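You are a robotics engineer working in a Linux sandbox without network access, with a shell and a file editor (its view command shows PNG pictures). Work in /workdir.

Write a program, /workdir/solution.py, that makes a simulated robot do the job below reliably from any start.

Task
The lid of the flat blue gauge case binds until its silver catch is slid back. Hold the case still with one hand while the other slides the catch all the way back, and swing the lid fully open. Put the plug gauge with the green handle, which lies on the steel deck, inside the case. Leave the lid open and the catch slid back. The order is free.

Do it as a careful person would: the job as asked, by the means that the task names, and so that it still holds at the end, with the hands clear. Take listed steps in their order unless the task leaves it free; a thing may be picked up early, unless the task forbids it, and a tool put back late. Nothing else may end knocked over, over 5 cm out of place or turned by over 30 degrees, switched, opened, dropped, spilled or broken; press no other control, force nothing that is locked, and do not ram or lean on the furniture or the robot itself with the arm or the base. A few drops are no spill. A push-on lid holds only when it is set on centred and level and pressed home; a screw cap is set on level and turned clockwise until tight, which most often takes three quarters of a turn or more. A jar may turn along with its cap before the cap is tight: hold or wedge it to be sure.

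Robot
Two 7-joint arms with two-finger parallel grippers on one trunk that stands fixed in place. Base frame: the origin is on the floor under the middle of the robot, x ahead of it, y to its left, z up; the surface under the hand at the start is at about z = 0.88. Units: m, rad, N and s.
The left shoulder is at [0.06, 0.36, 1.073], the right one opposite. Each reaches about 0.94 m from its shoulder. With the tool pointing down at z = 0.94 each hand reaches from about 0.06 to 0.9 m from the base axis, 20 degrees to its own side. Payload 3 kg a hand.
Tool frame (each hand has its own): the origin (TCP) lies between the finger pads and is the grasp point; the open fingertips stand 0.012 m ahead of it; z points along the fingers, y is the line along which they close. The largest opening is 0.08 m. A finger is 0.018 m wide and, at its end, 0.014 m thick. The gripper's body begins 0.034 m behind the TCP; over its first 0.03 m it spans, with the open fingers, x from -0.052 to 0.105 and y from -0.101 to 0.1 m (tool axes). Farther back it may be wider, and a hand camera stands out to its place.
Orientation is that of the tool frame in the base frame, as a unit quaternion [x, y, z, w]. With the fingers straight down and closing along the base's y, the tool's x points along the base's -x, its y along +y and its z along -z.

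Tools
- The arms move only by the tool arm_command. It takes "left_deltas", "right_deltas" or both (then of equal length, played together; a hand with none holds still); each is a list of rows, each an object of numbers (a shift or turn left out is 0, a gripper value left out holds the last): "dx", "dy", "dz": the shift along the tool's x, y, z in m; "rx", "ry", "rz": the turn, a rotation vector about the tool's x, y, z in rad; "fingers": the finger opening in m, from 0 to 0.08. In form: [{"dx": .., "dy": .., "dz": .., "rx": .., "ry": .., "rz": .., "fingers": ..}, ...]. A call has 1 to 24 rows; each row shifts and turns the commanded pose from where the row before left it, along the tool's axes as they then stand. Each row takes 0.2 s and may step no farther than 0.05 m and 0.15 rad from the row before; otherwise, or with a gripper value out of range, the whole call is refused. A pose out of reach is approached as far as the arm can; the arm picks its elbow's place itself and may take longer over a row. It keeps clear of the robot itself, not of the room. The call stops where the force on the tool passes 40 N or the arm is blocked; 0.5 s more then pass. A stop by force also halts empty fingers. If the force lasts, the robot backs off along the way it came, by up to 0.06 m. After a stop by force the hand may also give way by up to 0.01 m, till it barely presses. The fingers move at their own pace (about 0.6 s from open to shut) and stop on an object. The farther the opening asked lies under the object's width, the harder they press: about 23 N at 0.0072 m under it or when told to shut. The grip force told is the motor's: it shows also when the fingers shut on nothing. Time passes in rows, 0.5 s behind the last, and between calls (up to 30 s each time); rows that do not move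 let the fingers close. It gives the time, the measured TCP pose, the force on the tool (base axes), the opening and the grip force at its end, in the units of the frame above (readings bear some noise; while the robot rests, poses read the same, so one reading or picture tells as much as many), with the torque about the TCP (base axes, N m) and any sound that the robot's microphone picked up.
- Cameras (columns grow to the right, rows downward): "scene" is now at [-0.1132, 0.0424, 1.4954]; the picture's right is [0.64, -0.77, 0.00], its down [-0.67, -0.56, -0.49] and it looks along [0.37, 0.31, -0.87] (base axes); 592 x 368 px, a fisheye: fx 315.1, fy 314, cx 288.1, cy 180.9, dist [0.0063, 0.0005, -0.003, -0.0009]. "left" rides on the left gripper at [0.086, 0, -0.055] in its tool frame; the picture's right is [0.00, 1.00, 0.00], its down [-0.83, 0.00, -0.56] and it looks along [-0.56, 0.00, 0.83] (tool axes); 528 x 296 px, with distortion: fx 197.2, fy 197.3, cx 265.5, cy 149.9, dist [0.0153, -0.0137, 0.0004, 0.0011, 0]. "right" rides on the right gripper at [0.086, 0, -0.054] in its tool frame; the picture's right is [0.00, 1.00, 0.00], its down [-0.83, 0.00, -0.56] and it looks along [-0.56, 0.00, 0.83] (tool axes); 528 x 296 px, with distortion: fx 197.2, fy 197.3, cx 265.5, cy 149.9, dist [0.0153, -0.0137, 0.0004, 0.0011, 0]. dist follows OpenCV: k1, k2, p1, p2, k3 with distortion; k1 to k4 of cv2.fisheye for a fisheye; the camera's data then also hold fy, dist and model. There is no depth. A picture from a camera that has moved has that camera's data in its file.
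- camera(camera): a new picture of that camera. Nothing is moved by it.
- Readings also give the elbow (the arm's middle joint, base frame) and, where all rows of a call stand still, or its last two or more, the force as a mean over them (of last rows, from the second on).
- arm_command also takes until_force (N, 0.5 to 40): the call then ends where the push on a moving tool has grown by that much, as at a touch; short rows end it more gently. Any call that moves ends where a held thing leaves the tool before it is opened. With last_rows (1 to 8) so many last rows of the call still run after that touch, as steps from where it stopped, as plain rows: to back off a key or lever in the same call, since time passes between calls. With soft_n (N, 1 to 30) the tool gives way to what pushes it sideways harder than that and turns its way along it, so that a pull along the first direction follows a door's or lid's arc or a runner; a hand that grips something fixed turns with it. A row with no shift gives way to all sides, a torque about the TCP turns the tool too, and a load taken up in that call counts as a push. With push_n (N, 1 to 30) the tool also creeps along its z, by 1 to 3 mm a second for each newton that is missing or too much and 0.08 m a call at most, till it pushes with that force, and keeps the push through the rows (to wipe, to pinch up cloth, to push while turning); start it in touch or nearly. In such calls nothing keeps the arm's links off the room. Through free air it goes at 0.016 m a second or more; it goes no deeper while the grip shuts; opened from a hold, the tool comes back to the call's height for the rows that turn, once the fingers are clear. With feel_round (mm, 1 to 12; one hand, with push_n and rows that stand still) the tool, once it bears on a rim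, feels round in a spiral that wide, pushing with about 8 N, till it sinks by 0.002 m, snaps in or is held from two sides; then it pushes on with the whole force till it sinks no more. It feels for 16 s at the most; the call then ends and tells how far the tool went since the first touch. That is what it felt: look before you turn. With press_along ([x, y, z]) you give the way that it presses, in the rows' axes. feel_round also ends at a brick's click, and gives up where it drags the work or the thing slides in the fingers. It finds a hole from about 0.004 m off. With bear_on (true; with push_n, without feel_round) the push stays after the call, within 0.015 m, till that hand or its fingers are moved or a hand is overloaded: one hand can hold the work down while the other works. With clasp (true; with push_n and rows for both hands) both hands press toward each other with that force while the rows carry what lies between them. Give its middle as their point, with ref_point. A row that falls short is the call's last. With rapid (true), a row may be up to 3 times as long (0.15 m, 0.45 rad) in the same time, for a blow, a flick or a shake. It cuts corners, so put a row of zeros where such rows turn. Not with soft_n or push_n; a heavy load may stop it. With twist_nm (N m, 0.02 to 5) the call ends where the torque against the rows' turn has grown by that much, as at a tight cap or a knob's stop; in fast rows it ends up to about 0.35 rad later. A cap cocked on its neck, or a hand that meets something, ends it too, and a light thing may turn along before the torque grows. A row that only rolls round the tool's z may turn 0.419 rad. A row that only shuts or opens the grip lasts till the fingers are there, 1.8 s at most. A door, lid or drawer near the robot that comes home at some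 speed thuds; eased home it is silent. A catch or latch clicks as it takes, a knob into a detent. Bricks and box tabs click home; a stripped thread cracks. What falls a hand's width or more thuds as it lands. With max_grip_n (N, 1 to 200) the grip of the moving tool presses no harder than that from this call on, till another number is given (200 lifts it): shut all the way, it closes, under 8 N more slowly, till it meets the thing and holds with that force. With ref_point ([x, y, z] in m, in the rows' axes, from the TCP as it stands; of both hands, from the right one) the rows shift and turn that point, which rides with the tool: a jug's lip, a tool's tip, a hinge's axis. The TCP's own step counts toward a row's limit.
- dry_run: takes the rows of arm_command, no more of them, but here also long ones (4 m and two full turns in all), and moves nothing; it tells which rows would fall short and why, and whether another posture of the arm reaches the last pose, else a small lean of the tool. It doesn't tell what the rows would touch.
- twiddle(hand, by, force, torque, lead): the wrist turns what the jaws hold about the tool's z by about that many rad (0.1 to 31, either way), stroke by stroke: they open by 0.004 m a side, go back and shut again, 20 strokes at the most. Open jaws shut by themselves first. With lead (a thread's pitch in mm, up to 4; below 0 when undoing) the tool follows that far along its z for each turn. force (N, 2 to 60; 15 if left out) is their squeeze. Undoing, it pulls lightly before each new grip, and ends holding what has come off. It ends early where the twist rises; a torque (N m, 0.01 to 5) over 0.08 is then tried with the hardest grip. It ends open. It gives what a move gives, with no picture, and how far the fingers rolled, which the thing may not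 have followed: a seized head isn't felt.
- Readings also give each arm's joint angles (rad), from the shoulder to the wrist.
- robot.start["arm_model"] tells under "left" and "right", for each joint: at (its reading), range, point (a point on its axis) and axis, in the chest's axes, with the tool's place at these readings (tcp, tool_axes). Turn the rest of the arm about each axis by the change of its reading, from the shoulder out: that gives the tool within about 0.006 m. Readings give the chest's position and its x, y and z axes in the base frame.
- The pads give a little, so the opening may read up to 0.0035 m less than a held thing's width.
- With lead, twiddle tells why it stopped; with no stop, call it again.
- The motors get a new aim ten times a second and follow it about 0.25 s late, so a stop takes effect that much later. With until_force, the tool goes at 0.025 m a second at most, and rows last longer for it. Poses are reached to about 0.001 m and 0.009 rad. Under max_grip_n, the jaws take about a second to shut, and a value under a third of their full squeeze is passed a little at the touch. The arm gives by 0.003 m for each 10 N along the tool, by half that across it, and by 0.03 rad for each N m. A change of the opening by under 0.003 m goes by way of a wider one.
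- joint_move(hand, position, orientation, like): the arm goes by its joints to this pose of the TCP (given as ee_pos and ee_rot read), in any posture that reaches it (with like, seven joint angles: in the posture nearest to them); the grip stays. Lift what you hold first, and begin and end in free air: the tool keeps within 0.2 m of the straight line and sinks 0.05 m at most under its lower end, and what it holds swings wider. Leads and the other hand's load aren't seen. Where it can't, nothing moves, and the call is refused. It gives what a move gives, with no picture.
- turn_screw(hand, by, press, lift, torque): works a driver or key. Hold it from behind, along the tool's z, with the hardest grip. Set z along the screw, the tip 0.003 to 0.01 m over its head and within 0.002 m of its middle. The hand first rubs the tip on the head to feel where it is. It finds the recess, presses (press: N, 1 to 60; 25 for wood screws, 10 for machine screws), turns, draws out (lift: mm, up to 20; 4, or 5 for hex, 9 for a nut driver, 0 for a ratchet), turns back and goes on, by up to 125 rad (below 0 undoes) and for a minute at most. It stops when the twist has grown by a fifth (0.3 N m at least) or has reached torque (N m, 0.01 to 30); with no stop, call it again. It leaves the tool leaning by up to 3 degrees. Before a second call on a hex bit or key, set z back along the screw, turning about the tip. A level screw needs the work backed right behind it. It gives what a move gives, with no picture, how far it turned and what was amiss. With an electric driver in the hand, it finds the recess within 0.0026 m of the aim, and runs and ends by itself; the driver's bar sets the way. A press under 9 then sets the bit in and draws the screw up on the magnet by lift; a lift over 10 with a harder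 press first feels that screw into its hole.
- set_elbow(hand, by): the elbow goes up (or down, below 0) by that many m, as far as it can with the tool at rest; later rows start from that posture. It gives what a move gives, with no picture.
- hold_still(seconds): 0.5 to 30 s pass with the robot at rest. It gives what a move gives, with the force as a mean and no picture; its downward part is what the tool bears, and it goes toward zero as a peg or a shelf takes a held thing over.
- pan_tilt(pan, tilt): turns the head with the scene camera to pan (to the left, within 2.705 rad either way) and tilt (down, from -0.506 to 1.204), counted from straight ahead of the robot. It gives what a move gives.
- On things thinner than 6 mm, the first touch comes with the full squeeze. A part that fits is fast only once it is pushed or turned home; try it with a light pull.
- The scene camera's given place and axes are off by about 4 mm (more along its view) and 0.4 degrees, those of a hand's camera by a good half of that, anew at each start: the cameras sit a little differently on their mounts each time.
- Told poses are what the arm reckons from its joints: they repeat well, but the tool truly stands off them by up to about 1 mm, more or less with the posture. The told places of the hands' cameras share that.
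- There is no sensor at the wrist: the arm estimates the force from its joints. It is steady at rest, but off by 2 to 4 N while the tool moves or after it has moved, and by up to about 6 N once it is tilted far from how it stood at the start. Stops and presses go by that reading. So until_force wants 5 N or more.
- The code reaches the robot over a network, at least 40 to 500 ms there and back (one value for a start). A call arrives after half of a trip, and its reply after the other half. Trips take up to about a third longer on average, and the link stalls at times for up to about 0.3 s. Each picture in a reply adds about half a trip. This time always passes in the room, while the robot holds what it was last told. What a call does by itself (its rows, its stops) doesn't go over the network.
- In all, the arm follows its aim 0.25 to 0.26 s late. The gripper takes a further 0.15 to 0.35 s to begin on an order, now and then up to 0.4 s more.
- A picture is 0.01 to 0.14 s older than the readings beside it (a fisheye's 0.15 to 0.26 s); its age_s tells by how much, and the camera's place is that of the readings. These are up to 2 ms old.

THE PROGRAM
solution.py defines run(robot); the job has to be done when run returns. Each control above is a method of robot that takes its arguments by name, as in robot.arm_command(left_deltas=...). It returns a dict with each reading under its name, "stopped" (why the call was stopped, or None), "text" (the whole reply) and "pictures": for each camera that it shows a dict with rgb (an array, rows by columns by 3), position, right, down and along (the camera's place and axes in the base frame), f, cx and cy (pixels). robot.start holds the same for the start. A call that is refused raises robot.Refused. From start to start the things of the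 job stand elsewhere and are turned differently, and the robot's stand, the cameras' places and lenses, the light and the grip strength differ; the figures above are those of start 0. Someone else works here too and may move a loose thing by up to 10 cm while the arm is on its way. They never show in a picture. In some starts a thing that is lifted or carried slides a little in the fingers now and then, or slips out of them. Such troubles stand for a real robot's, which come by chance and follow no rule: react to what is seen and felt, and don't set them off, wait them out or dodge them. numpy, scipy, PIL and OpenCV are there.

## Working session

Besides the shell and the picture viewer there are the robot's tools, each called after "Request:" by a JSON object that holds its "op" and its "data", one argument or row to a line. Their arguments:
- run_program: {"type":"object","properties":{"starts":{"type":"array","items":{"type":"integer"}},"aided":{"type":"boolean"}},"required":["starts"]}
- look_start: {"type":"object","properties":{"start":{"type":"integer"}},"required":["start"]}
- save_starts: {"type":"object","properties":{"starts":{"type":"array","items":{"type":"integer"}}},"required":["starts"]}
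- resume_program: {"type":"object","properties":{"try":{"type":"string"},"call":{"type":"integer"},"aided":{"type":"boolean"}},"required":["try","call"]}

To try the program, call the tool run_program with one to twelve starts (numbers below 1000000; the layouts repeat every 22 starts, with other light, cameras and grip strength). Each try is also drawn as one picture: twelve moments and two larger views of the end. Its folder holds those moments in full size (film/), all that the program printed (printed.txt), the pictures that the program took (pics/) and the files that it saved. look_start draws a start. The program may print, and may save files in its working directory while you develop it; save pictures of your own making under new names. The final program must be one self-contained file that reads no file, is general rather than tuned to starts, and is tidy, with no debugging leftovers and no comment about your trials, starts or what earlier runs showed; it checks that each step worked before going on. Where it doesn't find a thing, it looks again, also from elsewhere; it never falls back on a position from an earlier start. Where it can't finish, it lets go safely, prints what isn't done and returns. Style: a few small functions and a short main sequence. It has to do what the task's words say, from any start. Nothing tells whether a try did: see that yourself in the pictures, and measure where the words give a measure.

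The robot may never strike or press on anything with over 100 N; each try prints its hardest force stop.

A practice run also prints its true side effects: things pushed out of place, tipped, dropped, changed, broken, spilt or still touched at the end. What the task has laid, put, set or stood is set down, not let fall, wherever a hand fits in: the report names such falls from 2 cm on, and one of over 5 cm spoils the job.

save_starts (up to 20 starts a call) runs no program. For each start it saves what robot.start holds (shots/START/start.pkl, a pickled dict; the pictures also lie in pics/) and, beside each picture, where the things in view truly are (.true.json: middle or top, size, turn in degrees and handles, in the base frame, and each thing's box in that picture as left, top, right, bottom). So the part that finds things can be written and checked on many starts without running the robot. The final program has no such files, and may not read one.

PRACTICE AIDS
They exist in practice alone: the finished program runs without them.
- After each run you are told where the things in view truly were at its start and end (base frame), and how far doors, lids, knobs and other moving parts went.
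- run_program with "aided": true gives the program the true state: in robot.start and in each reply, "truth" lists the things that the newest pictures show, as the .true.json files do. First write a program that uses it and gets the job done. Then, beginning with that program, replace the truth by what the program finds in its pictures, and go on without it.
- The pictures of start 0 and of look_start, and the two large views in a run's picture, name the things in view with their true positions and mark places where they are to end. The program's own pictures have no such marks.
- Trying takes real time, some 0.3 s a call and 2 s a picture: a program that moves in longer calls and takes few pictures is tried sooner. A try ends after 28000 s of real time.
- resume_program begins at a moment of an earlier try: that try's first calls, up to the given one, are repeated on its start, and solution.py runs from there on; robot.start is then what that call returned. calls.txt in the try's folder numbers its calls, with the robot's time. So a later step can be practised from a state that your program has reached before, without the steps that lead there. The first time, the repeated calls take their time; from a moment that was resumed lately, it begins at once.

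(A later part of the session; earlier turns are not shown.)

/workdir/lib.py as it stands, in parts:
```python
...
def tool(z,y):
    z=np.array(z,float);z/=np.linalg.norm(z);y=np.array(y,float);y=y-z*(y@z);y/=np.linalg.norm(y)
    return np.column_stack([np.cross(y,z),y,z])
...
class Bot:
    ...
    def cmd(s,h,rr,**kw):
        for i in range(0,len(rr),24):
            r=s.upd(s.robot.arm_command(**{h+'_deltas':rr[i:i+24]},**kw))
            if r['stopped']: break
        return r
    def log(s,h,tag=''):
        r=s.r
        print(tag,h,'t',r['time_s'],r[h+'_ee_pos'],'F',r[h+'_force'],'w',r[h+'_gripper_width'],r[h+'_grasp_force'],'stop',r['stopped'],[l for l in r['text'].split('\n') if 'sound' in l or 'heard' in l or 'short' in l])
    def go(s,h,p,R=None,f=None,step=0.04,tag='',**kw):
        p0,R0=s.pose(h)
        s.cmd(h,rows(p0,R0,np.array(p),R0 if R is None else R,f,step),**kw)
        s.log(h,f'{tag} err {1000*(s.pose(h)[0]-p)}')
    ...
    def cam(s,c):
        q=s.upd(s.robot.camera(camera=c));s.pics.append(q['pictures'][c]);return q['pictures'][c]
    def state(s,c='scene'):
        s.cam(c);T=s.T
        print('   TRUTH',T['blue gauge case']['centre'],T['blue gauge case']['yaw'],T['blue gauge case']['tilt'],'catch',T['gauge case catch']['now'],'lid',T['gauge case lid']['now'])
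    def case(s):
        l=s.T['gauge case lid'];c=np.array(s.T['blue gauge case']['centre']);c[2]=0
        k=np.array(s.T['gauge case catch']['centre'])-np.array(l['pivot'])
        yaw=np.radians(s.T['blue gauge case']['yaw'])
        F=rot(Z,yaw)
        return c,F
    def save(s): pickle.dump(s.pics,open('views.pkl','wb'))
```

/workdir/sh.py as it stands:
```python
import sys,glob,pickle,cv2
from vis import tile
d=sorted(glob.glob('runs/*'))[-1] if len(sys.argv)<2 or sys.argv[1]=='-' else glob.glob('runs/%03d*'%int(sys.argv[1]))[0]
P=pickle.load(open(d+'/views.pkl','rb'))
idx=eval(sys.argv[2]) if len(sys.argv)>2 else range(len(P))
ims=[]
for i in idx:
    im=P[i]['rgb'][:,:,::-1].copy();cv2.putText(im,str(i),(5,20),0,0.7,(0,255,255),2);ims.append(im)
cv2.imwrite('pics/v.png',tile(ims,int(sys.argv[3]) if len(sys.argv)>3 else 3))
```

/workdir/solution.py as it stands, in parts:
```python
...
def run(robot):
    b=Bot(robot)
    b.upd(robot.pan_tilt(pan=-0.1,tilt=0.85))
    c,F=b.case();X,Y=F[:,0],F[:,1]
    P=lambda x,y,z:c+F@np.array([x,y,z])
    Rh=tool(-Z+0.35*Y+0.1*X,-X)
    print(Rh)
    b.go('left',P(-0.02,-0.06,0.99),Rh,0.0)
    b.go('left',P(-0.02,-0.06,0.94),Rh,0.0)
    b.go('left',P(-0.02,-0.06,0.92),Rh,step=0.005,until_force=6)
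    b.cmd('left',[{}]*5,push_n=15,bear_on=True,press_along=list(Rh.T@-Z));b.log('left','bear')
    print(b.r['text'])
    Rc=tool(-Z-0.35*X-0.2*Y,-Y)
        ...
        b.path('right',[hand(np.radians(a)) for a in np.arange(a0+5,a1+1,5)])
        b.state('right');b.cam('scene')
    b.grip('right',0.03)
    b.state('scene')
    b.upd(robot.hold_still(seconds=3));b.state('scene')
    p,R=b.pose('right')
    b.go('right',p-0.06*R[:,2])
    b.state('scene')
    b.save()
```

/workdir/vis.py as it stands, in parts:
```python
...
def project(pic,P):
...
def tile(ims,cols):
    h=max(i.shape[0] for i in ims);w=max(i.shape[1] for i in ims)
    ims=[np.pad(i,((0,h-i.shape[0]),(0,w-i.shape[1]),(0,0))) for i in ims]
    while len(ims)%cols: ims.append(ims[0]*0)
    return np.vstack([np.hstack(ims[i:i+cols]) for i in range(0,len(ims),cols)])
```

Request:
{"op": "run_program", "data": {
  "starts": [20],
  "aided": true
}}

```text
start 20: the program ran to its end; ended at 52 s after 51 calls; force stops 0; side effects: none; picture: runs/006_start20/film.png
truly, at the start (base frame, m): blue gauge case middle [0.444, -0.129, 0.894], turned 178.0 degrees; gauge case catch middle [0.374, -0.126, 0.905], slid to 0.0 (shut 0.0, open 0.022); gauge case lid middle [0.443, -0.13, 0.913], turned to -0.0 degrees (shut 0.0, open 105.0); green plug gauge middle [0.47, 0.136, 0.887], turned -138.0 degrees; empty graphite tray middle [0.718, -0.22, 0.883], turned -180.0 degrees
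truly, at the end (base frame, m): blue gauge case middle [0.447, -0.132, 0.894], turned 178.0 degrees; gauge case catch middle [0.377, -0.129, 0.905], slid to 0.0 (shut 0.0, open 0.022); gauge case lid middle [0.445, -0.132, 0.913], turned to -0.0 degrees (shut 0.0, open 105.0); green plug gauge middle [0.47, 0.136, 0.887], turned -138.0 degrees; empty graphite tray middle [0.718, -0.22, 0.883], turned -180.0 degrees; belt speed dial middle [0.495, 0.64, 0.946], turned to 0.0 degrees (shut -90.0, open 90.0); belt emergency stop middle [0.405, 0.64, 0.961], slid to 0.0 (shut 0.0, open 0.008)
truly, parts that move: gauge case catch slides from 0 (shut) to 22 (open) mm: 0 at the start, 0 to 0 on the way, 0 at the end; gauge case lid turns from 0 (shut) to 105 (open) degrees: -0 at the start, -0 to 0.2 on the way, -0 at the end; belt emergency stop slides from 0 (shut) to 8 (open) mm: 0 at the start, 0 to 0 on the way, 0 at the end; belt speed dial turns from -90 (shut) to 90 (open) degrees: 0 at the start, 0 to 0 on the way, 0 at the end
e ['right hand out of reach, approached as far as the arm can: row 1 (row 1: the arm would meet the other arm; short by 0.005 m and 0.0 rad)']
 left t 25.8 [0.4674, -0.0695, 0.9303] F [-4.6, 2.5, 14.8] w 0.0 28.7 stop None ['right hand out of reach, approached as far as the arm can: row 1 (row 1: the arm would meet the other arm; short by 0.005 m and 0.0 rad)']
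   TRUTH [0.445, -0.13, 0.894] 177.0 0 catch 0.0 lid -0.0
 err [ 18.2871 -80.6692 113.8   ] right t 27.1 [0.3891, -0.1851, 1.0468] F [-1.4, -0.1, 1.0] w 0.03 0.0 stop None ['right hand out of reach, approached as far as the arm can: row 1 (row 1: the arm would meet the other arm; short by 0.035 m and 0.017 rad)']
 err [ 18.2871 -80.6692  46.8   ] right t 28.1 [0.3891, -0.1851, 1.0468] F [-1.3, -0.3, 1.1] w 0.03 0.0 stop None ['right hand out of reach, approached as far as the arm can: row 1 (row 1: the arm would meet the other arm; short by 0.032 m and 0.035 rad)']
   TRUTH [0.445, -0.13, 0.894] 177.0 0 catch 0.0 lid -0.0
 err [-0.6818  0.7345 -6.8   ] left t 29.6 [0.4654, -0.069, 0.9832] F [-1.2, 2.1, -0.2] w 0.0 28.5 stop None []
 err [ 1.3524 -0.2583 -1.2   ] left t 32.1 [0.4793, 0.2698, 1.0988] F [-2.9, 2.0, 0.5] w 0.0 28.5 stop None []
 err [-0.1989  0.1806  0.2   ] right t 35.2 [0.4154, -0.1408, 0.9702] F [-2.0, -0.1, 0.8] w 0.035 0.1 stop None []
 err [-0.2989  0.4806  0.3   ] right t 36.1 [0.4153, -0.1405, 0.9333] F [-1.7, 0.5, 2.4] w 0.035 0.0 stop None []
grip right t 37.7 [0.4158, -0.1403, 0.9332] F [-1.0, -0.8, 1.2] w 0.0083 37.4 stop None []
   TRUTH [0.445, -0.13, 0.894] 178.0 0 catch 0.0 lid -0.0
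 err [ 0.3429  0.3039 -0.1642] right t 39.4 [0.4252, -0.141, 0.9564] F [-1.9, 0.2, -2.6] w 0.0083 36.7 stop None []
   TRUTH [0.448, -0.13, 0.913] 178.0 9 catch 0.0 lid 0.2
 err [-0.5137 -0.4703  0.4092] right t 41.5 [0.4394, -0.1423, 0.9774] F [-1.8, -0.7, -1.9] w 0.0083 36.9 stop None []
   TRUTH [0.456, -0.131, 0.931] 178.0 18 catch 0.0 lid 0.2
 err [ 0.3309 -0.0769 -0.1813] right t 43.6 [0.4601, -0.1426, 0.9927] F [-3.3, -0.7, -1.9] w 0.0083 37.1 stop None []
   TRUTH [0.468, -0.131, 0.944] 178.0 27 catch 0.0 lid 0.2
grip right t 45.6 [0.4601, -0.1422, 0.9927] F [-2.4, 0.0, 0.4] w 0.0304 0.1 stop None []
   TRUTH [0.447, -0.132, 0.894] 178.0 0 catch 0.0 lid -0.0
   TRUTH [0.447, -0.132, 0.894] 178.0 0 catch 0.0 lid -0.0
 err [0.0251 0.2635 0.0238] right t 51.2 [0.4875, -0.1432, 1.046] F [-2.4, -0.5, 2.0] w 0.0304 0.1 stop None []
   TRUTH [0.447, -0.132, 0.894] 178.0 0 catch 0.0 lid -0.0
```

```bash
cd /workdir; head -40 $(ls -d runs/* | tail -1)/printed.txt | cut -c1-330; python3 sh.py - "range(0,3)"
```

```text
[[ 0.0329  0.9939 -0.1054]
 [ 0.9433 -0.0658 -0.3254]
 [-0.3304 -0.0887 -0.9397]]
 err [-0.1818 -0.4655 -0.1   ] left t 4.5 [0.4659, -0.0702, 0.9899] F [-2.8, 4.2, 0.7] w 0.0 28.0 stop None []
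 err [ 0.0182  0.7345 -0.2   ] left t 5.6 [0.4661, -0.069, 0.9398] F [-3.3, 1.1, -0.2] w 0.0 28.7 stop None []
 err [ 0.1182  0.8345 11.    ] left t 7.2 [0.4662, -0.0689, 0.931] F [-2.0, -0.1, 2.6] w 0.0 28.5 stop stopped in row 4 (left hand): the force on the tool changed by as much as was asked; the commanded pose now lies on the row's line, as far along as the tool got []
bear left t 8.9 [0.4665, -0.0689, 0.9303] F [-6.0, 2.7, 14.8] w 0.0 28.2 stop None []
time_s: 8.9
left_ee_pos: [0.4665, -0.0689, 0.9303]
left_ee_rot: [0.713, 0.679, -0.151, 0.083]
left_force: [-6.0, 2.7, 14.8]
left_mean force: [-5.83, 2.52, 13.19]
left_still pressing with: 15
left_moment: [0.03, -0.35, 0.17]
left_gripper_width: 0.0
left_grasp_force: 28.2
left_joint angles: [0.536, 0.272, 0.236, 2.157, 0.44, 0.613, -1.21]
left_elbow: [0.1888, 0.2608, 1.356]
right_ee_pos: [0.4459, -0.3497, 1.1819]
right_ee_rot: [0.001, 1.0, 0.0, 0.0]
right_force: [-2.4, 0.3, -0.2]
right_mean force: [-2.04, 0.04, 0.27]
right_moment: [-0.15, -0.21, -0.12]
right_gripper_width: 0.0799
right_grasp_force: 0.1
right_joint angles: [0.063, -0.55, -0.03, 2.325, -0.016, 1.367, 0.042]
right_elbow: [-0.034, -0.3677, 1.3859]
left joints allow a turn about the tool's z of: [3.316, -3.491]
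chest position: [-0.0003, 0.0001, 1.073]
chest axes: [[1.0, 0.0, 0.0003], [0.0, 1.0, -0.0001], [-0.0003, 0.0001, 1.0]]
head pan, tilt: [-0.098, 0.852]
 err [ 18.9549 -58.7826  46.7   ] right t 11.0 [0.389, -0.1852, 1.0467] F [-1.8, -1.1, 1.2] w 0.03 0.0 stop None ['right hand out of reach, approached as far as the arm can: row 6 (row 6: the arm would meet the other arm; short by 0.003 m and 0.0 rad)']
 err [ 18.9549 -58.6826 115.9   ] right t 12.0 [0.389, -0.1851, 1.0469] F [-1.9, -1.0, 1.1] w 0.03 0.0 stop None ['right hand out of reach, approached as far as the arm can: row 1 (row 1: the arm would meet the other arm; short by 0.033 m and 0.017 rad)']
 err [ 18.4663 -72.674  115.9   ] right t 14.6 [0.389, -0.1851, 1.0469] F [-1.8, -0.7, 1.3] w 0.03 0.0 stop None ['right hand out of reach, approached as far as the arm can: row 1 (row 1: the arm would meet the other arm; short by 0.005 m and 0.0 rad)']
 left t 14.6 [0.4669, -0.0692, 0.9302] F [-4.7, 4.3, 15.2] w 0.0 28.0 stop None ['right hand out of reach, approached as far as the arm can: row 1 (row 1: the arm would meet the other arm; short by 0.005 m and 0.0 rad)']
   TRUTH [0.445, -0.13, 0.894] 178.0 0 catch 0.0 lid -0.0
 err [ 18.2569 -78.6704 115.9   ] right t 16.8 [0.389, -0.1851, 1.0469] F [-1.8, -0.3, 1.6] w 0.03 0.0 stop None ['right hand out of reach, approached as far as the arm can: row 1 (row 1: the arm would meet the other arm; short by 0.005 m and 0.0 rad)']
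 left t 16.8 [0.467, -0.0693, 0.9303] F [-4.2, 4.1, 15.1] w 0.0 28.2 stop None ['right hand out of reach, approached as far as the arm can: row 1 (row 1: the arm would meet the other arm; short by 0.005 m and 0.0 rad)']
   TRUTH [0.445, -0.13, 0.894] 178.0 0 catch 0.0 lid -0.0
 err [ 18.1475 -84.6667 115.9   ] right t 19.0 [0.3891, -0.1851, 1.0469] F [-2.1, -0.1, 1.5] w 0.03 0.0 stop None ['right hand out of reach, approached as far as the arm can: row 1 (row 1: the arm would meet the other arm; short by 0.005 m and 0.0 rad)']
```

View /workdir/pics/v.png

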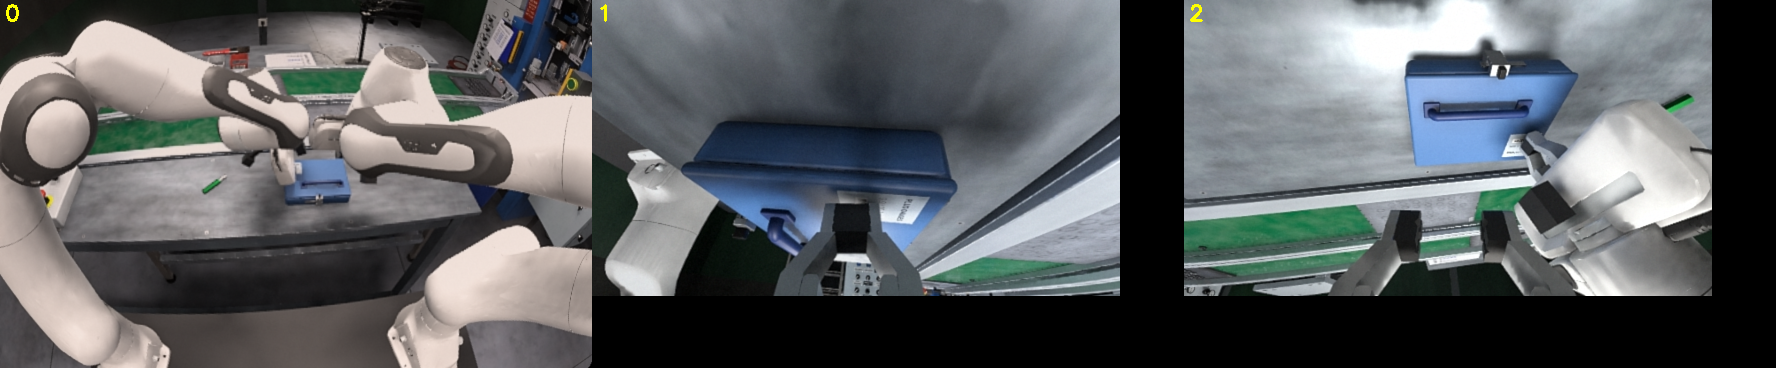

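```bash
cd /workdir; python3 - <<'E'
s=open('solution.py').read()
a=s.index("    Rh=tool");e=s.index("    c,F=b.case();X,Y=F[:,0],F[:,1]\n    H=")
s=s[:a]+'''    def lean(u,a):
        z=-np.cos(a)*Z-np.sin(a)*u
        return tool(z,np.cross(u,Z))
    Rh=lean(-Y,0.45);Rc=lean(Y,0.45)
    print(Rh,Rc)
    b.go('left',P(0.0,-0.068,0.99),Rh,0.0)
    b.go('left',P(0.0,-0.068,0.94),Rh,0.0)
    b.go('left',P(0.0,-0.068,0.92),Rh,step=0.005,until_force=6)
    b.cmd('left',[{}]*5,push_n=15,bear_on=True,press_along=list(Rh.T@-Z));b.log('left','bear')
    b.go('right',P(0.079,0.03,1.0),Rc,0.0)
    b.go('right',P(0.079,0.03,0.92),Rc,0.0)
    b.cam('scene');b.cam('left')
    for y in (0.02,0.01,0.004,-0.002,-0.006,-0.01):
        b.go('right',P(0.079,y,0.92),Rc,step=0.005,until_force=12)
        b.log('left')
        b.state('right')
    b.go('right',P(0.079,0.01,0.92),Rc)
    b.go('right',P(0.079,0.02,1.0),Rc)
    b.state('right')
    b.go('left',P(-0.0,-0.068,0.99),Rh)
    b.go('left',P(-0.02,-0.4,1.1),Rh)
'''+s[e:]
open('solution.py','w').write(s)
E
sed -i "s/,\[l for l in r\['text'\].split('\\\\n') if 'sound' in l or 'heard' in l or 'short' in l\])/,[l[-110:] for l in r['text'].split('\\\\n') if 'sound' in l or 'heard' in l or 'short' in l])/; s/'stop',r\['stopped'\]/'stop',(r['stopped'] or '')[:70]/" lib.py; grep -n "def log" -A2 lib.py
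```

```text
34:    def log(s,h,tag=''):
35-        r=s.r
36-        print(tag,h,'t',r['time_s'],r[h+'_ee_pos'],'F',r[h+'_force'],'w',r[h+'_gripper_width'],r[h+'_grasp_force'],'stop',(r['stopped'] or '')[:70],[l[-110:] for l in r['text'].split('\n') if 'sound' in l or 'heard' in l or 'short' in l])
```

Request:
{"op": "run_program", "data": {
  "starts": [20],
  "aided": true
}}

```text
start 20: the program ran to its end; ended at 49 s after 45 calls; force stops 0; side effects: none; picture: runs/007_start20/film.png
truly, at the start (base frame, m): blue gauge case middle [0.444, -0.129, 0.894], turned 178.0 degrees; gauge case catch middle [0.374, -0.126, 0.905], slid to 0.0 (shut 0.0, open 0.022); gauge case lid middle [0.443, -0.13, 0.913], turned to -0.0 degrees (shut 0.0, open 105.0); green plug gauge middle [0.47, 0.136, 0.887], turned -138.0 degrees; empty graphite tray middle [0.718, -0.22, 0.883], turned -180.0 degrees
truly, at the end (base frame, m): blue gauge case middle [0.451, -0.125, 0.894], turned 174.0 degrees; gauge case catch middle [0.381, -0.116, 0.905], slid to 0.0017 (shut 0.0, open 0.022); gauge case lid middle [0.449, -0.126, 0.913], turned to -0.0 degrees (shut 0.0, open 105.0); green plug gauge middle [0.47, 0.136, 0.887], turned -138.0 degrees; empty graphite tray middle [0.718, -0.22, 0.883], turned -180.0 degrees; belt speed dial middle [0.495, 0.64, 0.946], turned to 0.0 degrees (shut -90.0, open 90.0); belt emergency stop middle [0.405, 0.64, 0.961], slid to 0.0 (shut 0.0, open 0.008)
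truly, parts that move: gauge case catch slides from 0 (shut) to 22 (open) mm: 0 at the start, 0 to 1.7 on the way, 1.7 at the end; gauge case lid turns from 0 (shut) to 105 (open) degrees: -0 at the start, -0 to 0.2 on the way, -0 at the end; belt emergency stop slides from 0 (shut) to 8 (open) mm: 0 at the start, 0 to 0 on the way, 0 at the end; belt speed dial turns from -90 (shut) to 90 (open) degrees: 0 at the start, 0 to 0 on the way, 0 at the end
637, -0.1345, 0.92] F [-4.6, -2.3, 0.7] w 0.0 28.7 stop stopped in row 3 (right hand): the force on the tool changed by as muc []
 left t 22.3 [0.4501, -0.0589, 0.9307] F [-1.2, 7.6, 14.9] w 0.0 29.0 stop stopped in row 3 (right hand): the force on the tool changed by as muc []
   TRUTH [0.442, -0.124, 0.894] 172.0 0 catch 0.0017 lid -0.0
 err [ -1.3971 -15.551   -0.2   ] right t 24.0 [0.364, -0.1318, 0.9198] F [-5.8, -2.5, 2.4] w 0.0 28.7 stop stopped in row 3 (right hand): the force on the tool changed by as muc []
 left t 24.0 [0.4505, -0.0587, 0.9305] F [-0.1, 7.0, 16.4] w 0.0 29.0 stop stopped in row 3 (right hand): the force on the tool changed by as muc []
   TRUTH [0.442, -0.123, 0.894] 171.0 0 catch 0.0017 lid -0.0
 err [ 0.4009  0.9368 -0.3   ] right t 25.2 [0.3651, -0.1353, 0.9197] F [-5.2, -0.5, 0.2] w 0.0 28.9 stop  []
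 err [ 0.7499 -1.2692  0.    ] right t 26.6 [0.3651, -0.1475, 1.0] F [-1.5, 1.1, 2.3] w 0.0 29.0 stop  []
   TRUTH [0.444, -0.124, 0.894] 173.0 0 catch 0.0017 lid -0.0
 err [-2.4732 -0.2586 -7.9   ] left t 28.1 [0.4439, -0.0613, 0.9821] F [-3.2, 0.9, -0.5] w 0.0 28.3 stop  []
 err [-0.6476  0.2417 -0.5   ] left t 30.6 [0.4773, 0.2703, 1.0995] F [-2.6, 1.3, 0.0] w 0.0 28.1 stop  []
 err [ 0.0463 -0.2237  0.3   ] right t 32.1 [0.4138, -0.1326, 0.9703] F [-1.5, -1.7, -0.1] w 0.035 0.1 stop  []
 err [0.2463 0.1763 0.3   ] right t 33.0 [0.414, -0.1322, 0.9333] F [-1.4, -0.3, 2.4] w 0.035 0.1 stop  []
grip right t 34.4 [0.4141, -0.1322, 0.933] F [-0.4, 1.3, 1.1] w 0.0083 37.4 stop  []
   TRUTH [0.444, -0.124, 0.894] 173.0 0 catch 0.0017 lid -0.0
 err [ 0.1514 -0.3947 -0.0642] right t 36.1 [0.4231, -0.1339, 0.9565] F [-0.9, 0.2, 0.4] w 0.0083 37.3 stop  []
   TRUTH [0.446, -0.125, 0.913] 173.0 9 catch 0.0017 lid 0.2
 err [-0.6021  0.4414  0.3092] right t 38.2 [0.4373, -0.1349, 0.9773] F [-1.6, 0.1, -1.4] w 0.0083 37.4 stop  []
   TRUTH [0.454, -0.125, 0.931] 173.0 18 catch 0.0017 lid 0.2
 err [ 0.3785  0.0626 -0.2813] right t 40.3 [0.458, -0.1377, 0.9926] F [-2.8, 1.2, -2.4] w 0.0083 36.8 stop  []
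   TRUTH [0.467, -0.127, 0.944] 173.0 27 catch 0.0017 lid 0.2
grip right t 42.3 [0.4579, -0.1378, 0.9928] F [-2.3, -1.4, 0.7] w 0.0304 0.0 stop  []
   TRUTH [0.451, -0.125, 0.894] 174.0 0 catch 0.0017 lid -0.0
   TRUTH [0.451, -0.125, 0.894] 174.0 0 catch 0.0017 lid -0.0
 err [ 0.411  -0.3328  0.0186] right t 48.1 [0.4852, -0.1415, 1.0462] F [-0.6, -1.1, 0.0] w 0.0304 0.1 stop  []
   TRUTH [0.451, -0.125, 0.894] 174.0 0 catch 0.0017 lid -0.0
```

```bash
cd /workdir; head -36 $(ls -d runs/* | tail -1)/printed.txt | cut -c1-250; python3 sh.py - "[0,1,2,7,8,12,15,16,18]"
```

```text
[[ 0.0314  0.9994 -0.0152]
 [ 0.8999 -0.0349 -0.4347]
 [-0.435   0.     -0.9004]] [[-0.0314 -0.9994  0.0152]
 [-0.8999  0.0349  0.4347]
 [-0.435   0.     -0.9004]]
 err [-0.3732  0.1414  0.4   ] left t 4.5 [0.446, -0.0609, 0.9904] F [-4.1, 3.5, 0.6] w 0.0 28.4 stop  []
 err [ 0.1268 -0.3586  0.2   ] left t 5.7 [0.4465, -0.0614, 0.9402] F [-3.1, 1.7, -0.5] w 0.0 27.9 stop  []
 err [ 0.6268  0.5414 10.8   ] left t 7.2 [0.447, -0.0605, 0.9308] F [-2.7, 0.7, 0.8] w 0.0 29.0 stop stopped in row 4 (left hand): the force on the tool changed by as much []
bear left t 9.0 [0.4469, -0.0608, 0.9306] F [-6.0, 2.8, 15.5] w 0.0 28.4 stop  []
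 err [-1.1011  0.0247 -0.3   ] right t 12.1 [0.3629, -0.1562, 0.9997] F [-0.2, -0.9, 2.8] w 0.0 28.6 stop  []
 err [-0.2011 -0.6753  0.5   ] right t 13.2 [0.3638, -0.1569, 0.9205] F [-2.6, -0.3, 3.0] w 0.0 28.6 stop  []
 err [-0.0501 -0.0692 -0.3   ] right t 15.3 [0.3643, -0.1463, 0.9197] F [-1.7, 0.1, 1.4] w 0.0 28.6 stop  []
 left t 15.3 [0.4474, -0.061, 0.9306] F [-2.6, 2.9, 15.0] w 0.0 28.5 stop  []
   TRUTH [0.444, -0.129, 0.894] 178.0 0 catch 0.0008 lid -0.0
 err [-0.1991 -5.4632 -0.2   ] right t 17.2 [0.3645, -0.1417, 0.9198] F [-1.5, -0.1, 2.4] w 0.0 29.1 stop stopped in row 3 (right hand): the force on the tool changed by as muc []
 left t 17.2 [0.4491, -0.0592, 0.9307] F [-1.3, 6.9, 13.9] w 0.0 28.6 stop stopped in row 3 (right hand): the force on the tool changed by as muc []
   TRUTH [0.443, -0.127, 0.894] 175.0 0 catch 0.0017 lid -0.0
 err [-0.3085 -9.2595  0.3   ] right t 18.9 [0.3646, -0.1395, 0.9203] F [-4.8, -0.4, 2.9] w 0.0 28.7 stop stopped in row 3 (right hand): the force on the tool changed by as muc []
 left t 18.9 [0.4495, -0.0593, 0.9307] F [-0.3, 6.6, 12.8] w 0.0 28.2 stop stopped in row 3 (right hand): the force on the tool changed by as muc []
   TRUTH [0.443, -0.127, 0.894] 174.0 0 catch 0.0017 lid -0.0
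 err [ -0.3179 -13.9558  -0.1   ] right t 20.5 [0.3648, -0.1382, 0.9199] F [-4.9, -1.6, 2.3] w 0.0 29.0 stop stopped in row 3 (right hand): the force on the tool changed by as muc []
 left t 20.5 [0.4499, -0.0594, 0.9307] F [1.3, 5.5, 15.3] w 0.0 29.0 stop stopped in row 3 (right hand): the force on the tool changed by as muc []
   TRUTH [0.443, -0.126, 0.894] 174.0 0 catch 0.0017 lid -0.0
 err [ -1.5575 -14.2534   0.    ] right t 22.3 [0.3637, -0.1345, 0.92] F [-4.6, -2.3, 0.7] w 0.0 28.7 stop stopped in row 3 (right hand): the force on the tool changed by as muc []
 left t 22.3 [0.4501, -0.0589, 0.9307] F [-1.2, 7.6, 14.9] w 0.0 29.0 stop stopped in row 3 (right hand): the force on the tool changed by as muc []
   TRUTH [0.442, -0.124, 0.894] 172.0 0 catch 0.0017 lid -0.0
 err [ -1.3971 -15.551   -0.2   ] right t 24.0 [0.364, -0.1318, 0.9198] F [-5.8, -2.5, 2.4] w 0.0 28.7 stop stopped in row 3 (right hand): the force on the tool changed by as muc []
 left t 24.0 [0.4505, -0.0587, 0.9305] F [-0.1, 7.0, 16.4] w 0.0 29.0 stop stopped in row 3 (right hand): the force on the tool changed by as muc []
   TRUTH [0.442, -0.123, 0.894] 171.0 0 catch 0.0017 lid -0.0
 err [ 0.4009  0.9368 -0.3   ] right t 25.2 [0.3651, -0.1353, 0.9197] F [-5.2, -0.5, 0.2] w 0.0 28.9 stop  []
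 err [ 0.7499 -1.2692  0.    ] right t 26.6 [0.3651, -0.1475, 1.0] F [-1.5, 1.1, 2.3] w 0.0 29.0 stop  []
   TRUTH [0.444, -0.124, 0.894] 173.0 0 catch 0.0017 lid -0.0
 err [-2.4732 -0.2586 -7.9   ] left t 28.1 [0.4439, -0.0613, 0.9821] F [-3.2, 0.9, -0.5] w 0.0 28.3 stop  []
 err [-0.6476  0.2417 -0.5   ] left t 30.6 [0.4773, 0.2703, 1.0995] F [-2.6, 1.3, 0.0] w 0.0 28.1 stop  []
 err [ 0.0463 -0.2237  0.3   ] right t 32.1 [0.4138, -0.1326, 0.9703] F [-1.5, -1.7, -0.1] w 0.035 0.1 stop  []
 err [0.2463 0.1763 0.3   ] right t 33.0 [0.414, -0.1322, 0.9333] F [-1.4, -0.3, 2.4] w 0.035 0.1 stop  []
```

View /workdir/pics/v.png

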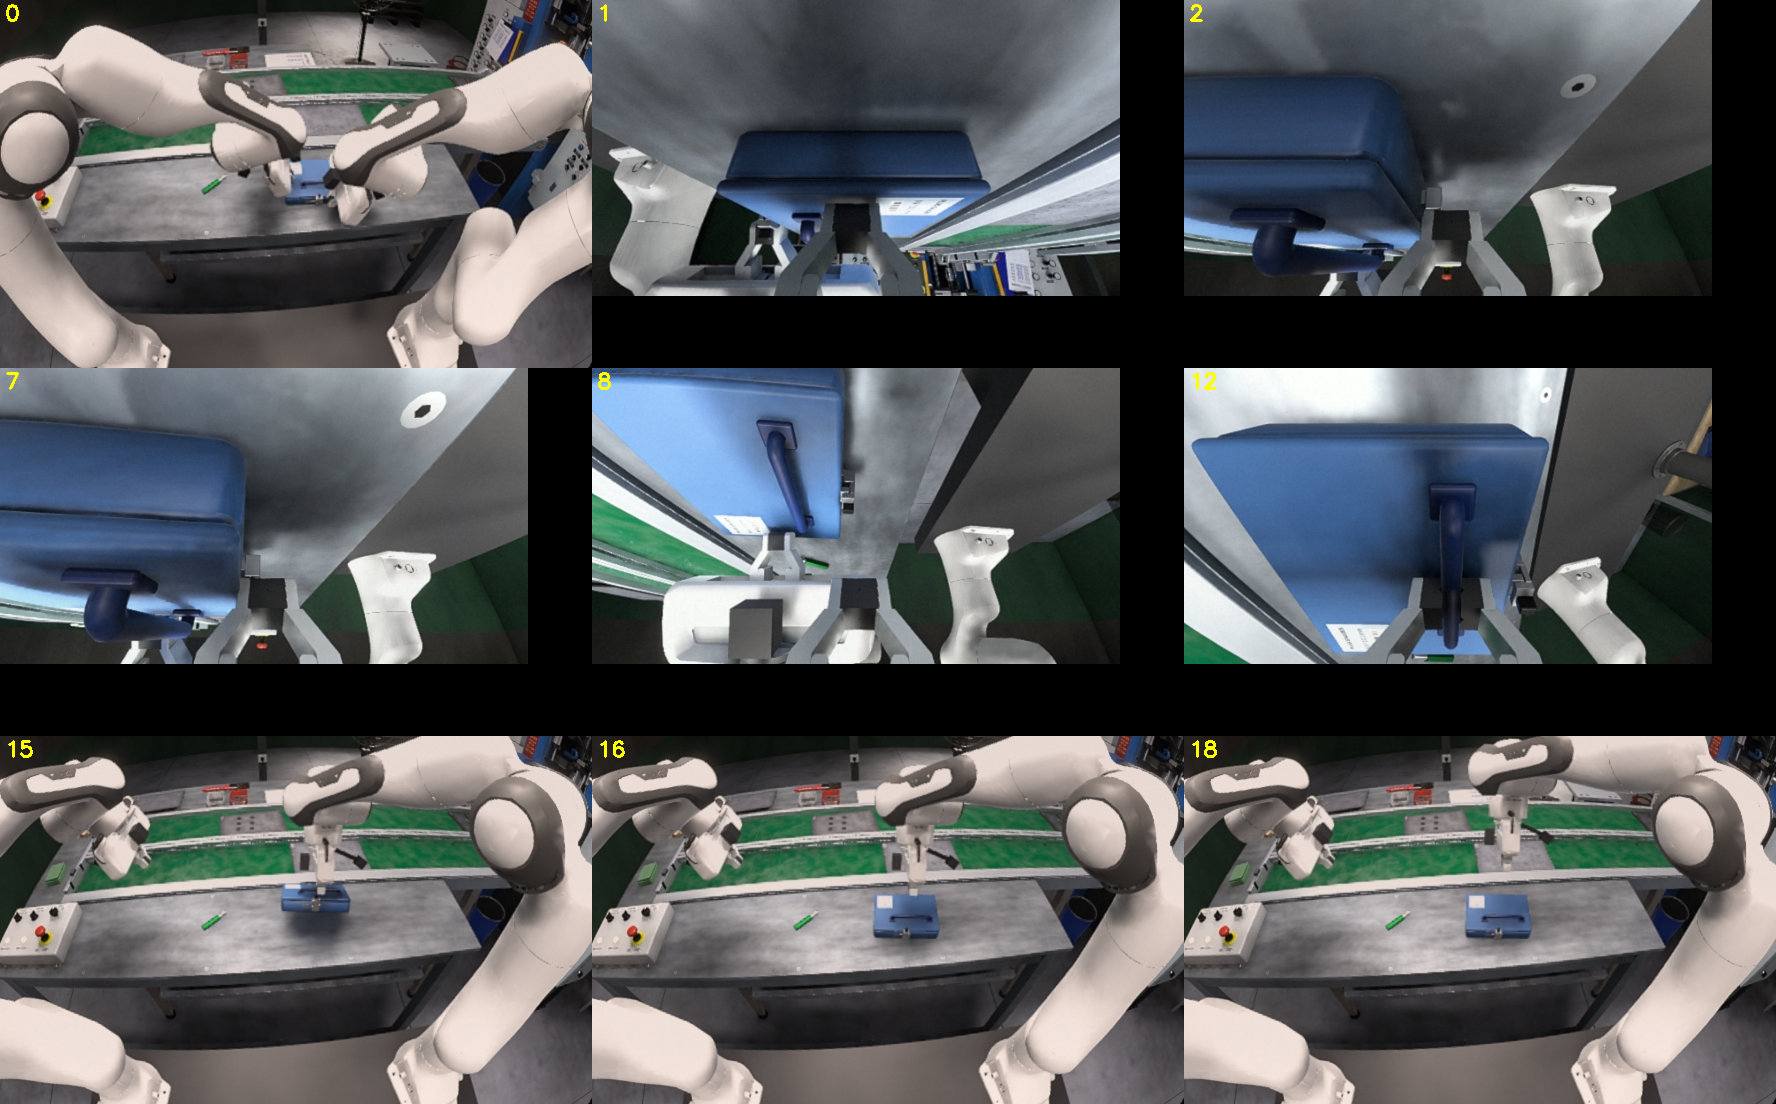

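```bash
cd /workdir; python3 -c "
from vis import *
import pickle
ims=[]
for run,i,k in (('005',1,[0.374,-0.112,0.91]),('005',0,[0.374,-0.112,0.91]),('005',2,[0.374,-0.112,0.915]),('005',7,[0.41,-0.11,0.99]),('007',8,[0.374,-0.118,0.91]),('007',7,[0.374,-0.118,0.905])):
    p=pickle.load(open(f'runs/{run}_start20/views.pkl','rb'))[i]
    u,v=project(p,np.array(k)).round().astype(int)
    im=np.pad(p['rgb'][:,:,::-1],((50,50),(50,50),(0,0)))[v+10:v+90,u:u+100]
    im=(255*(im/255.)**0.6).astype(np.uint8)
    ims.append(cv2.resize(im,None,fx=5,fy=5,interpolation=cv2.INTER_CUBIC))
cv2.imwrite('pics/v.png',tile(ims,3))
"
```

```text
(no output)
```

View /workdir/pics/v.png

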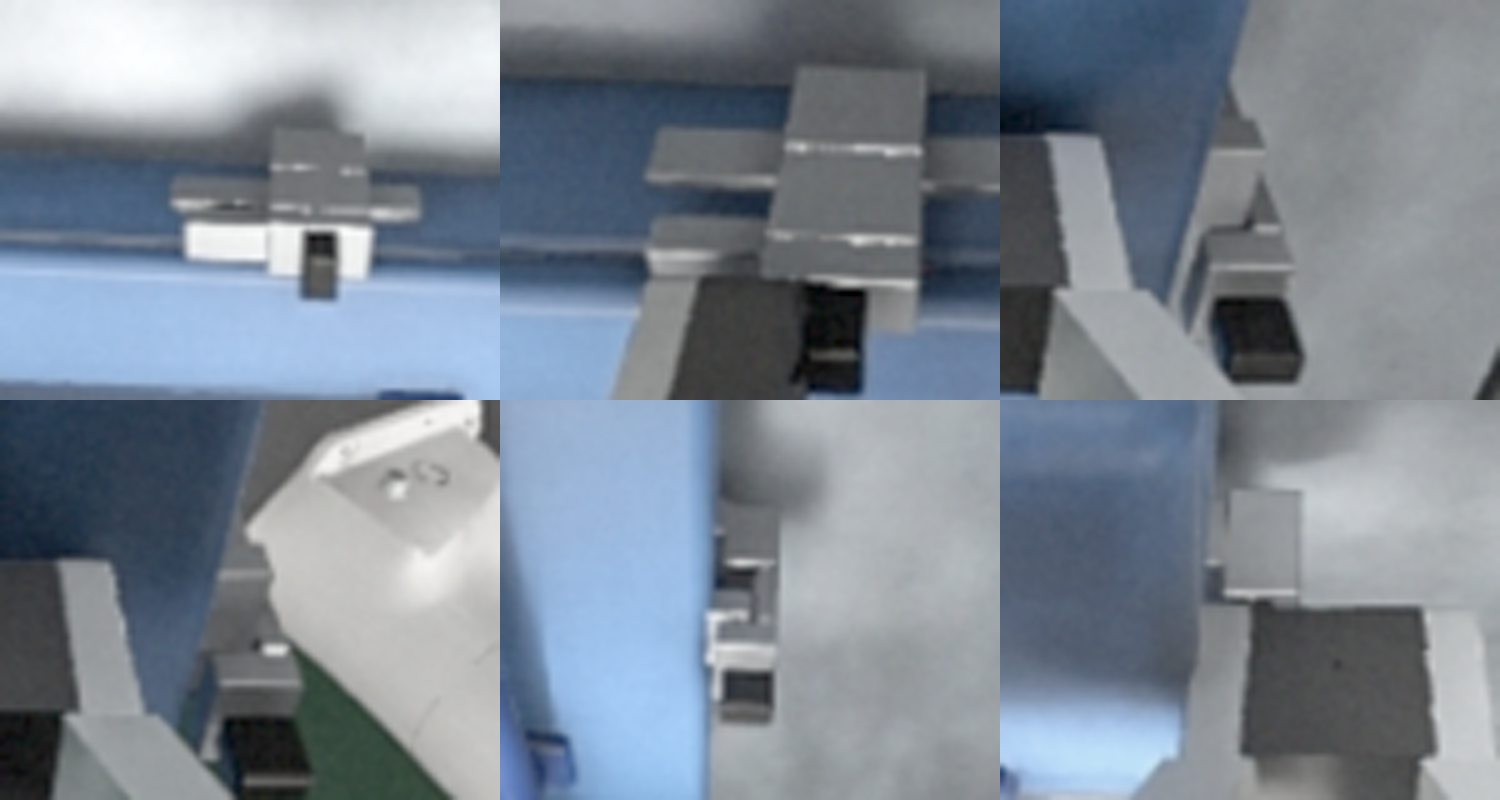

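```bash
cd /workdir; sed -i 's/P(0.079,0.03,0.92)/P(0.078,0.03,0.9315)/; s/P(0.079,y,0.92)/P(0.078,y,0.9315)/; s/P(0.079,0.01,0.92)/P(0.078,0.01,0.9315)/; s/for y in (0.02,0.01,0.004,-0.002,-0.006,-0.01)/for y in (0.012,0.006,0.0,-0.004,-0.007,-0.01)/' solution.py; python3 - <<'E'
s=open('/workdir/solution.py').read()
s=s.replace("    b.save()","    b.save()")
open('/workdir/solution.py','w').write(s)
E
cat >> lib.py <<'E'
import atexit
def quiet():
    f=open('log.txt','w',buffering=1);sys.stdout=f
E
sed -i 's/    b=Bot(robot)/    quiet();b=Bot(robot)/' solution.py
```

```text
(no output)
```

Request:
{"op": "run_program", "data": {
  "starts": [20],
  "aided": true
}}

```text
start 20: the program ran to its end; ended at 47 s after 45 calls; force stops 0; side effects: none; picture: runs/008_start20/film.png
truly, at the start (base frame, m): blue gauge case middle [0.444, -0.129, 0.894], turned 178.0 degrees; gauge case catch middle [0.374, -0.126, 0.905], slid to 0.0 (shut 0.0, open 0.022); gauge case lid middle [0.443, -0.13, 0.913], turned to -0.0 degrees (shut 0.0, open 105.0); green plug gauge middle [0.47, 0.136, 0.887], turned -138.0 degrees; empty graphite tray middle [0.718, -0.22, 0.883], turned -180.0 degrees
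truly, at the end (base frame, m): blue gauge case middle [0.452, -0.128, 0.894], turned 177.0 degrees; gauge case catch middle [0.384, -0.103, 0.905], slid to 0.022 (shut 0.0, open 0.022); gauge case lid middle [0.451, -0.129, 0.913], turned to -0.0 degrees (shut 0.0, open 105.0); green plug gauge middle [0.47, 0.136, 0.887], turned -138.0 degrees; empty graphite tray middle [0.718, -0.22, 0.883], turned -180.0 degrees; belt speed dial middle [0.495, 0.64, 0.946], turned to 0.0 degrees (shut -90.0, open 90.0); belt emergency stop middle [0.405, 0.64, 0.961], slid to 0.0 (shut 0.0, open 0.008)
truly, parts that move: gauge case catch slides from 0 (shut) to 22 (open) mm: 0 at the start, 0 to 22 on the way, 22 at the end; gauge case lid turns from 0 (shut) to 105 (open) degrees: -0 at the start, -0 to 41.7 on the way, -0 at the end; belt emergency stop slides from 0 (shut) to 8 (open) mm: 0 at the start, 0 to 0 on the way, 0 at the end; belt speed dial turns from -90 (shut) to 90 (open) degrees: 0 at the start, 0 to 0 on the way, 0 at the end
```

```bash
cd /workdir; tail -n +10 $(ls -d runs/* | tail -1)/log.txt | cut -c1-150; python3 sh.py - "[7,8,12,14,15,18]"
```

```text
 err [-0.2011 -0.4753 -0.4   ] right t 12.1 [0.3638, -0.1567, 0.9996] F [-0.4, -0.9, 3.1] w 0.0 28.1 stop  []
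 err [0.1995 0.0596 0.7   ] right t 13.2 [0.3652, -0.1562, 0.9322] F [-2.3, -0.6, 2.6] w 0.0 28.9 stop  []
 err [-0.0287  0.3705 -0.7   ] right t 15.5 [0.3656, -0.1379, 0.9308] F [-1.8, 0.4, 1.7] w 0.0 28.5 stop  []
 left t 15.5 [0.4471, -0.0618, 0.9306] F [-3.1, 3.4, 14.5] w 0.0 28.7 stop  []
   TRUTH [0.444, -0.129, 0.894] 178.0 0 catch 0.0041 lid -0.0
 err [-0.3381 -0.5258  0.4   ] right t 17.0 [0.3655, -0.1328, 0.9319] F [-2.2, -0.2, 2.5] w 0.0 28.6 stop  []
 left t 17.0 [0.4471, -0.0618, 0.9306] F [-2.8, 3.4, 14.9] w 0.0 29.0 stop  []
   TRUTH [0.444, -0.129, 0.894] 178.0 0 catch 0.0091 lid -0.0
 err [-0.5475  0.3778  0.1   ] right t 18.5 [0.3655, -0.1259, 0.9316] F [-1.4, -2.0, 0.6] w 0.0 28.5 stop  []
 left t 18.5 [0.4472, -0.0618, 0.9306] F [-3.7, 3.2, 14.6] w 0.0 28.9 stop  []
   TRUTH [0.444, -0.129, 0.894] 178.0 0 catch 0.0158 lid -0.0
 err [ 0.1129  0.2803 -0.3   ] right t 19.9 [0.3663, -0.122, 0.9312] F [-1.6, -0.6, 1.1] w 0.0 28.9 stop  []
 left t 19.9 [0.4472, -0.0618, 0.9306] F [-4.5, 3.5, 14.8] w 0.0 28.9 stop  []
   TRUTH [0.444, -0.129, 0.894] 178.0 0 catch 0.0202 lid -0.0
 err [-0.1918 -0.9179 -0.1   ] right t 21.2 [0.3661, -0.1202, 0.9314] F [-0.8, 0.1, 0.2] w 0.0 28.9 stop  []
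 left t 21.2 [0.4472, -0.0618, 0.9306] F [-3.6, 2.2, 15.6] w 0.0 28.7 stop  []
   TRUTH [0.444, -0.129, 0.894] 178.0 0 catch 0.0217 lid -0.0
 err [-0.1965 -0.8161  0.1   ] right t 22.4 [0.3662, -0.1171, 0.9316] F [-3.6, -6.8, 1.4] w 0.0 28.9 stop  []
 left t 22.4 [0.4476, -0.0607, 0.9305] F [-3.4, 4.8, 14.2] w 0.0 29.5 stop  []
   TRUTH [0.444, -0.128, 0.894] 177.0 0 catch 0.022 lid -0.0
 err [0.8015 2.3717 0.4   ] right t 23.7 [0.3665, -0.1339, 0.9319] F [-1.0, 2.0, 2.0] w 0.0 28.8 stop  []
 err [-0.3501 -0.8692 -0.6   ] right t 24.8 [0.364, -0.1471, 0.9994] F [-2.1, -0.5, 1.3] w 0.0 28.1 stop  []
   TRUTH [0.444, -0.128, 0.894] 177.0 0 catch 0.022 lid -0.0
 err [-1.1732 -0.6586 -6.9   ] left t 26.3 [0.4452, -0.0617, 0.9831] F [-2.8, 1.2, -1.5] w 0.0 28.8 stop  []
 err [ 0.9524 -0.0583  0.    ] left t 28.9 [0.4789, 0.27, 1.1] F [-1.1, 0.5, 1.2] w 0.0 28.6 stop  []
 err [-0.1117 -0.1342  0.4   ] right t 30.4 [0.4143, -0.1386, 0.9704] F [-1.5, -1.0, 2.3] w 0.035 0.0 stop  []
 err [-0.2117 -0.0342 -0.5   ] right t 31.4 [0.4142, -0.1385, 0.9325] F [-1.8, -1.2, 2.6] w 0.035 0.1 stop  []
grip right t 32.8 [0.4141, -0.1386, 0.932] F [-2.0, 0.1, 1.7] w 0.0079 37.4 stop  []
   TRUTH [0.444, -0.128, 0.894] 177.0 0 catch 0.022 lid -0.0
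 err [0.2371 0.0506 0.5358] right t 34.5 [0.4239, -0.1389, 0.9571] F [-1.3, -0.7, -1.2] w 0.0079 37.3 stop  []
   TRUTH [0.445, -0.128, 0.895] 177.0 1 catch 0.022 lid 15.4
 err [-0.408   0.0391  0.6092] right t 36.6 [0.4383, -0.1397, 0.9776] F [-1.8, -0.3, -0.4] w 0.0079 37.6 stop  []
   TRUTH [0.447, -0.128, 0.896] 177.0 2 catch 0.022 lid 29.6
 err [ 0.0517 -0.5211 -0.4813] right t 38.6 [0.4586, -0.1413, 0.9924] F [-2.3, 0.5, 0.2] w 0.0079 37.3 stop  []
   TRUTH [0.453, -0.129, 0.897] 177.0 2 catch 0.022 lid 41.6
grip right t 40.5 [0.4586, -0.1406, 0.9923] F [-2.3, 0.6, 0.5] w 0.03 0.1 stop  ['heard: thud']
   TRUTH [0.452, -0.128, 0.894] 177.0 0 catch 0.022 lid -0.0
   TRUTH [0.452, -0.128, 0.894] 177.0 0 catch 0.022 lid -0.0
 err [ 0.4794 -0.131   0.6428] right t 46.1 [0.4863, -0.1419, 1.0463] F [-3.2, 0.5, 1.3] w 0.03 0.0 stop  []
   TRUTH [0.452, -0.128, 0.894] 177.0 0 catch 0.022 lid -0.0
```

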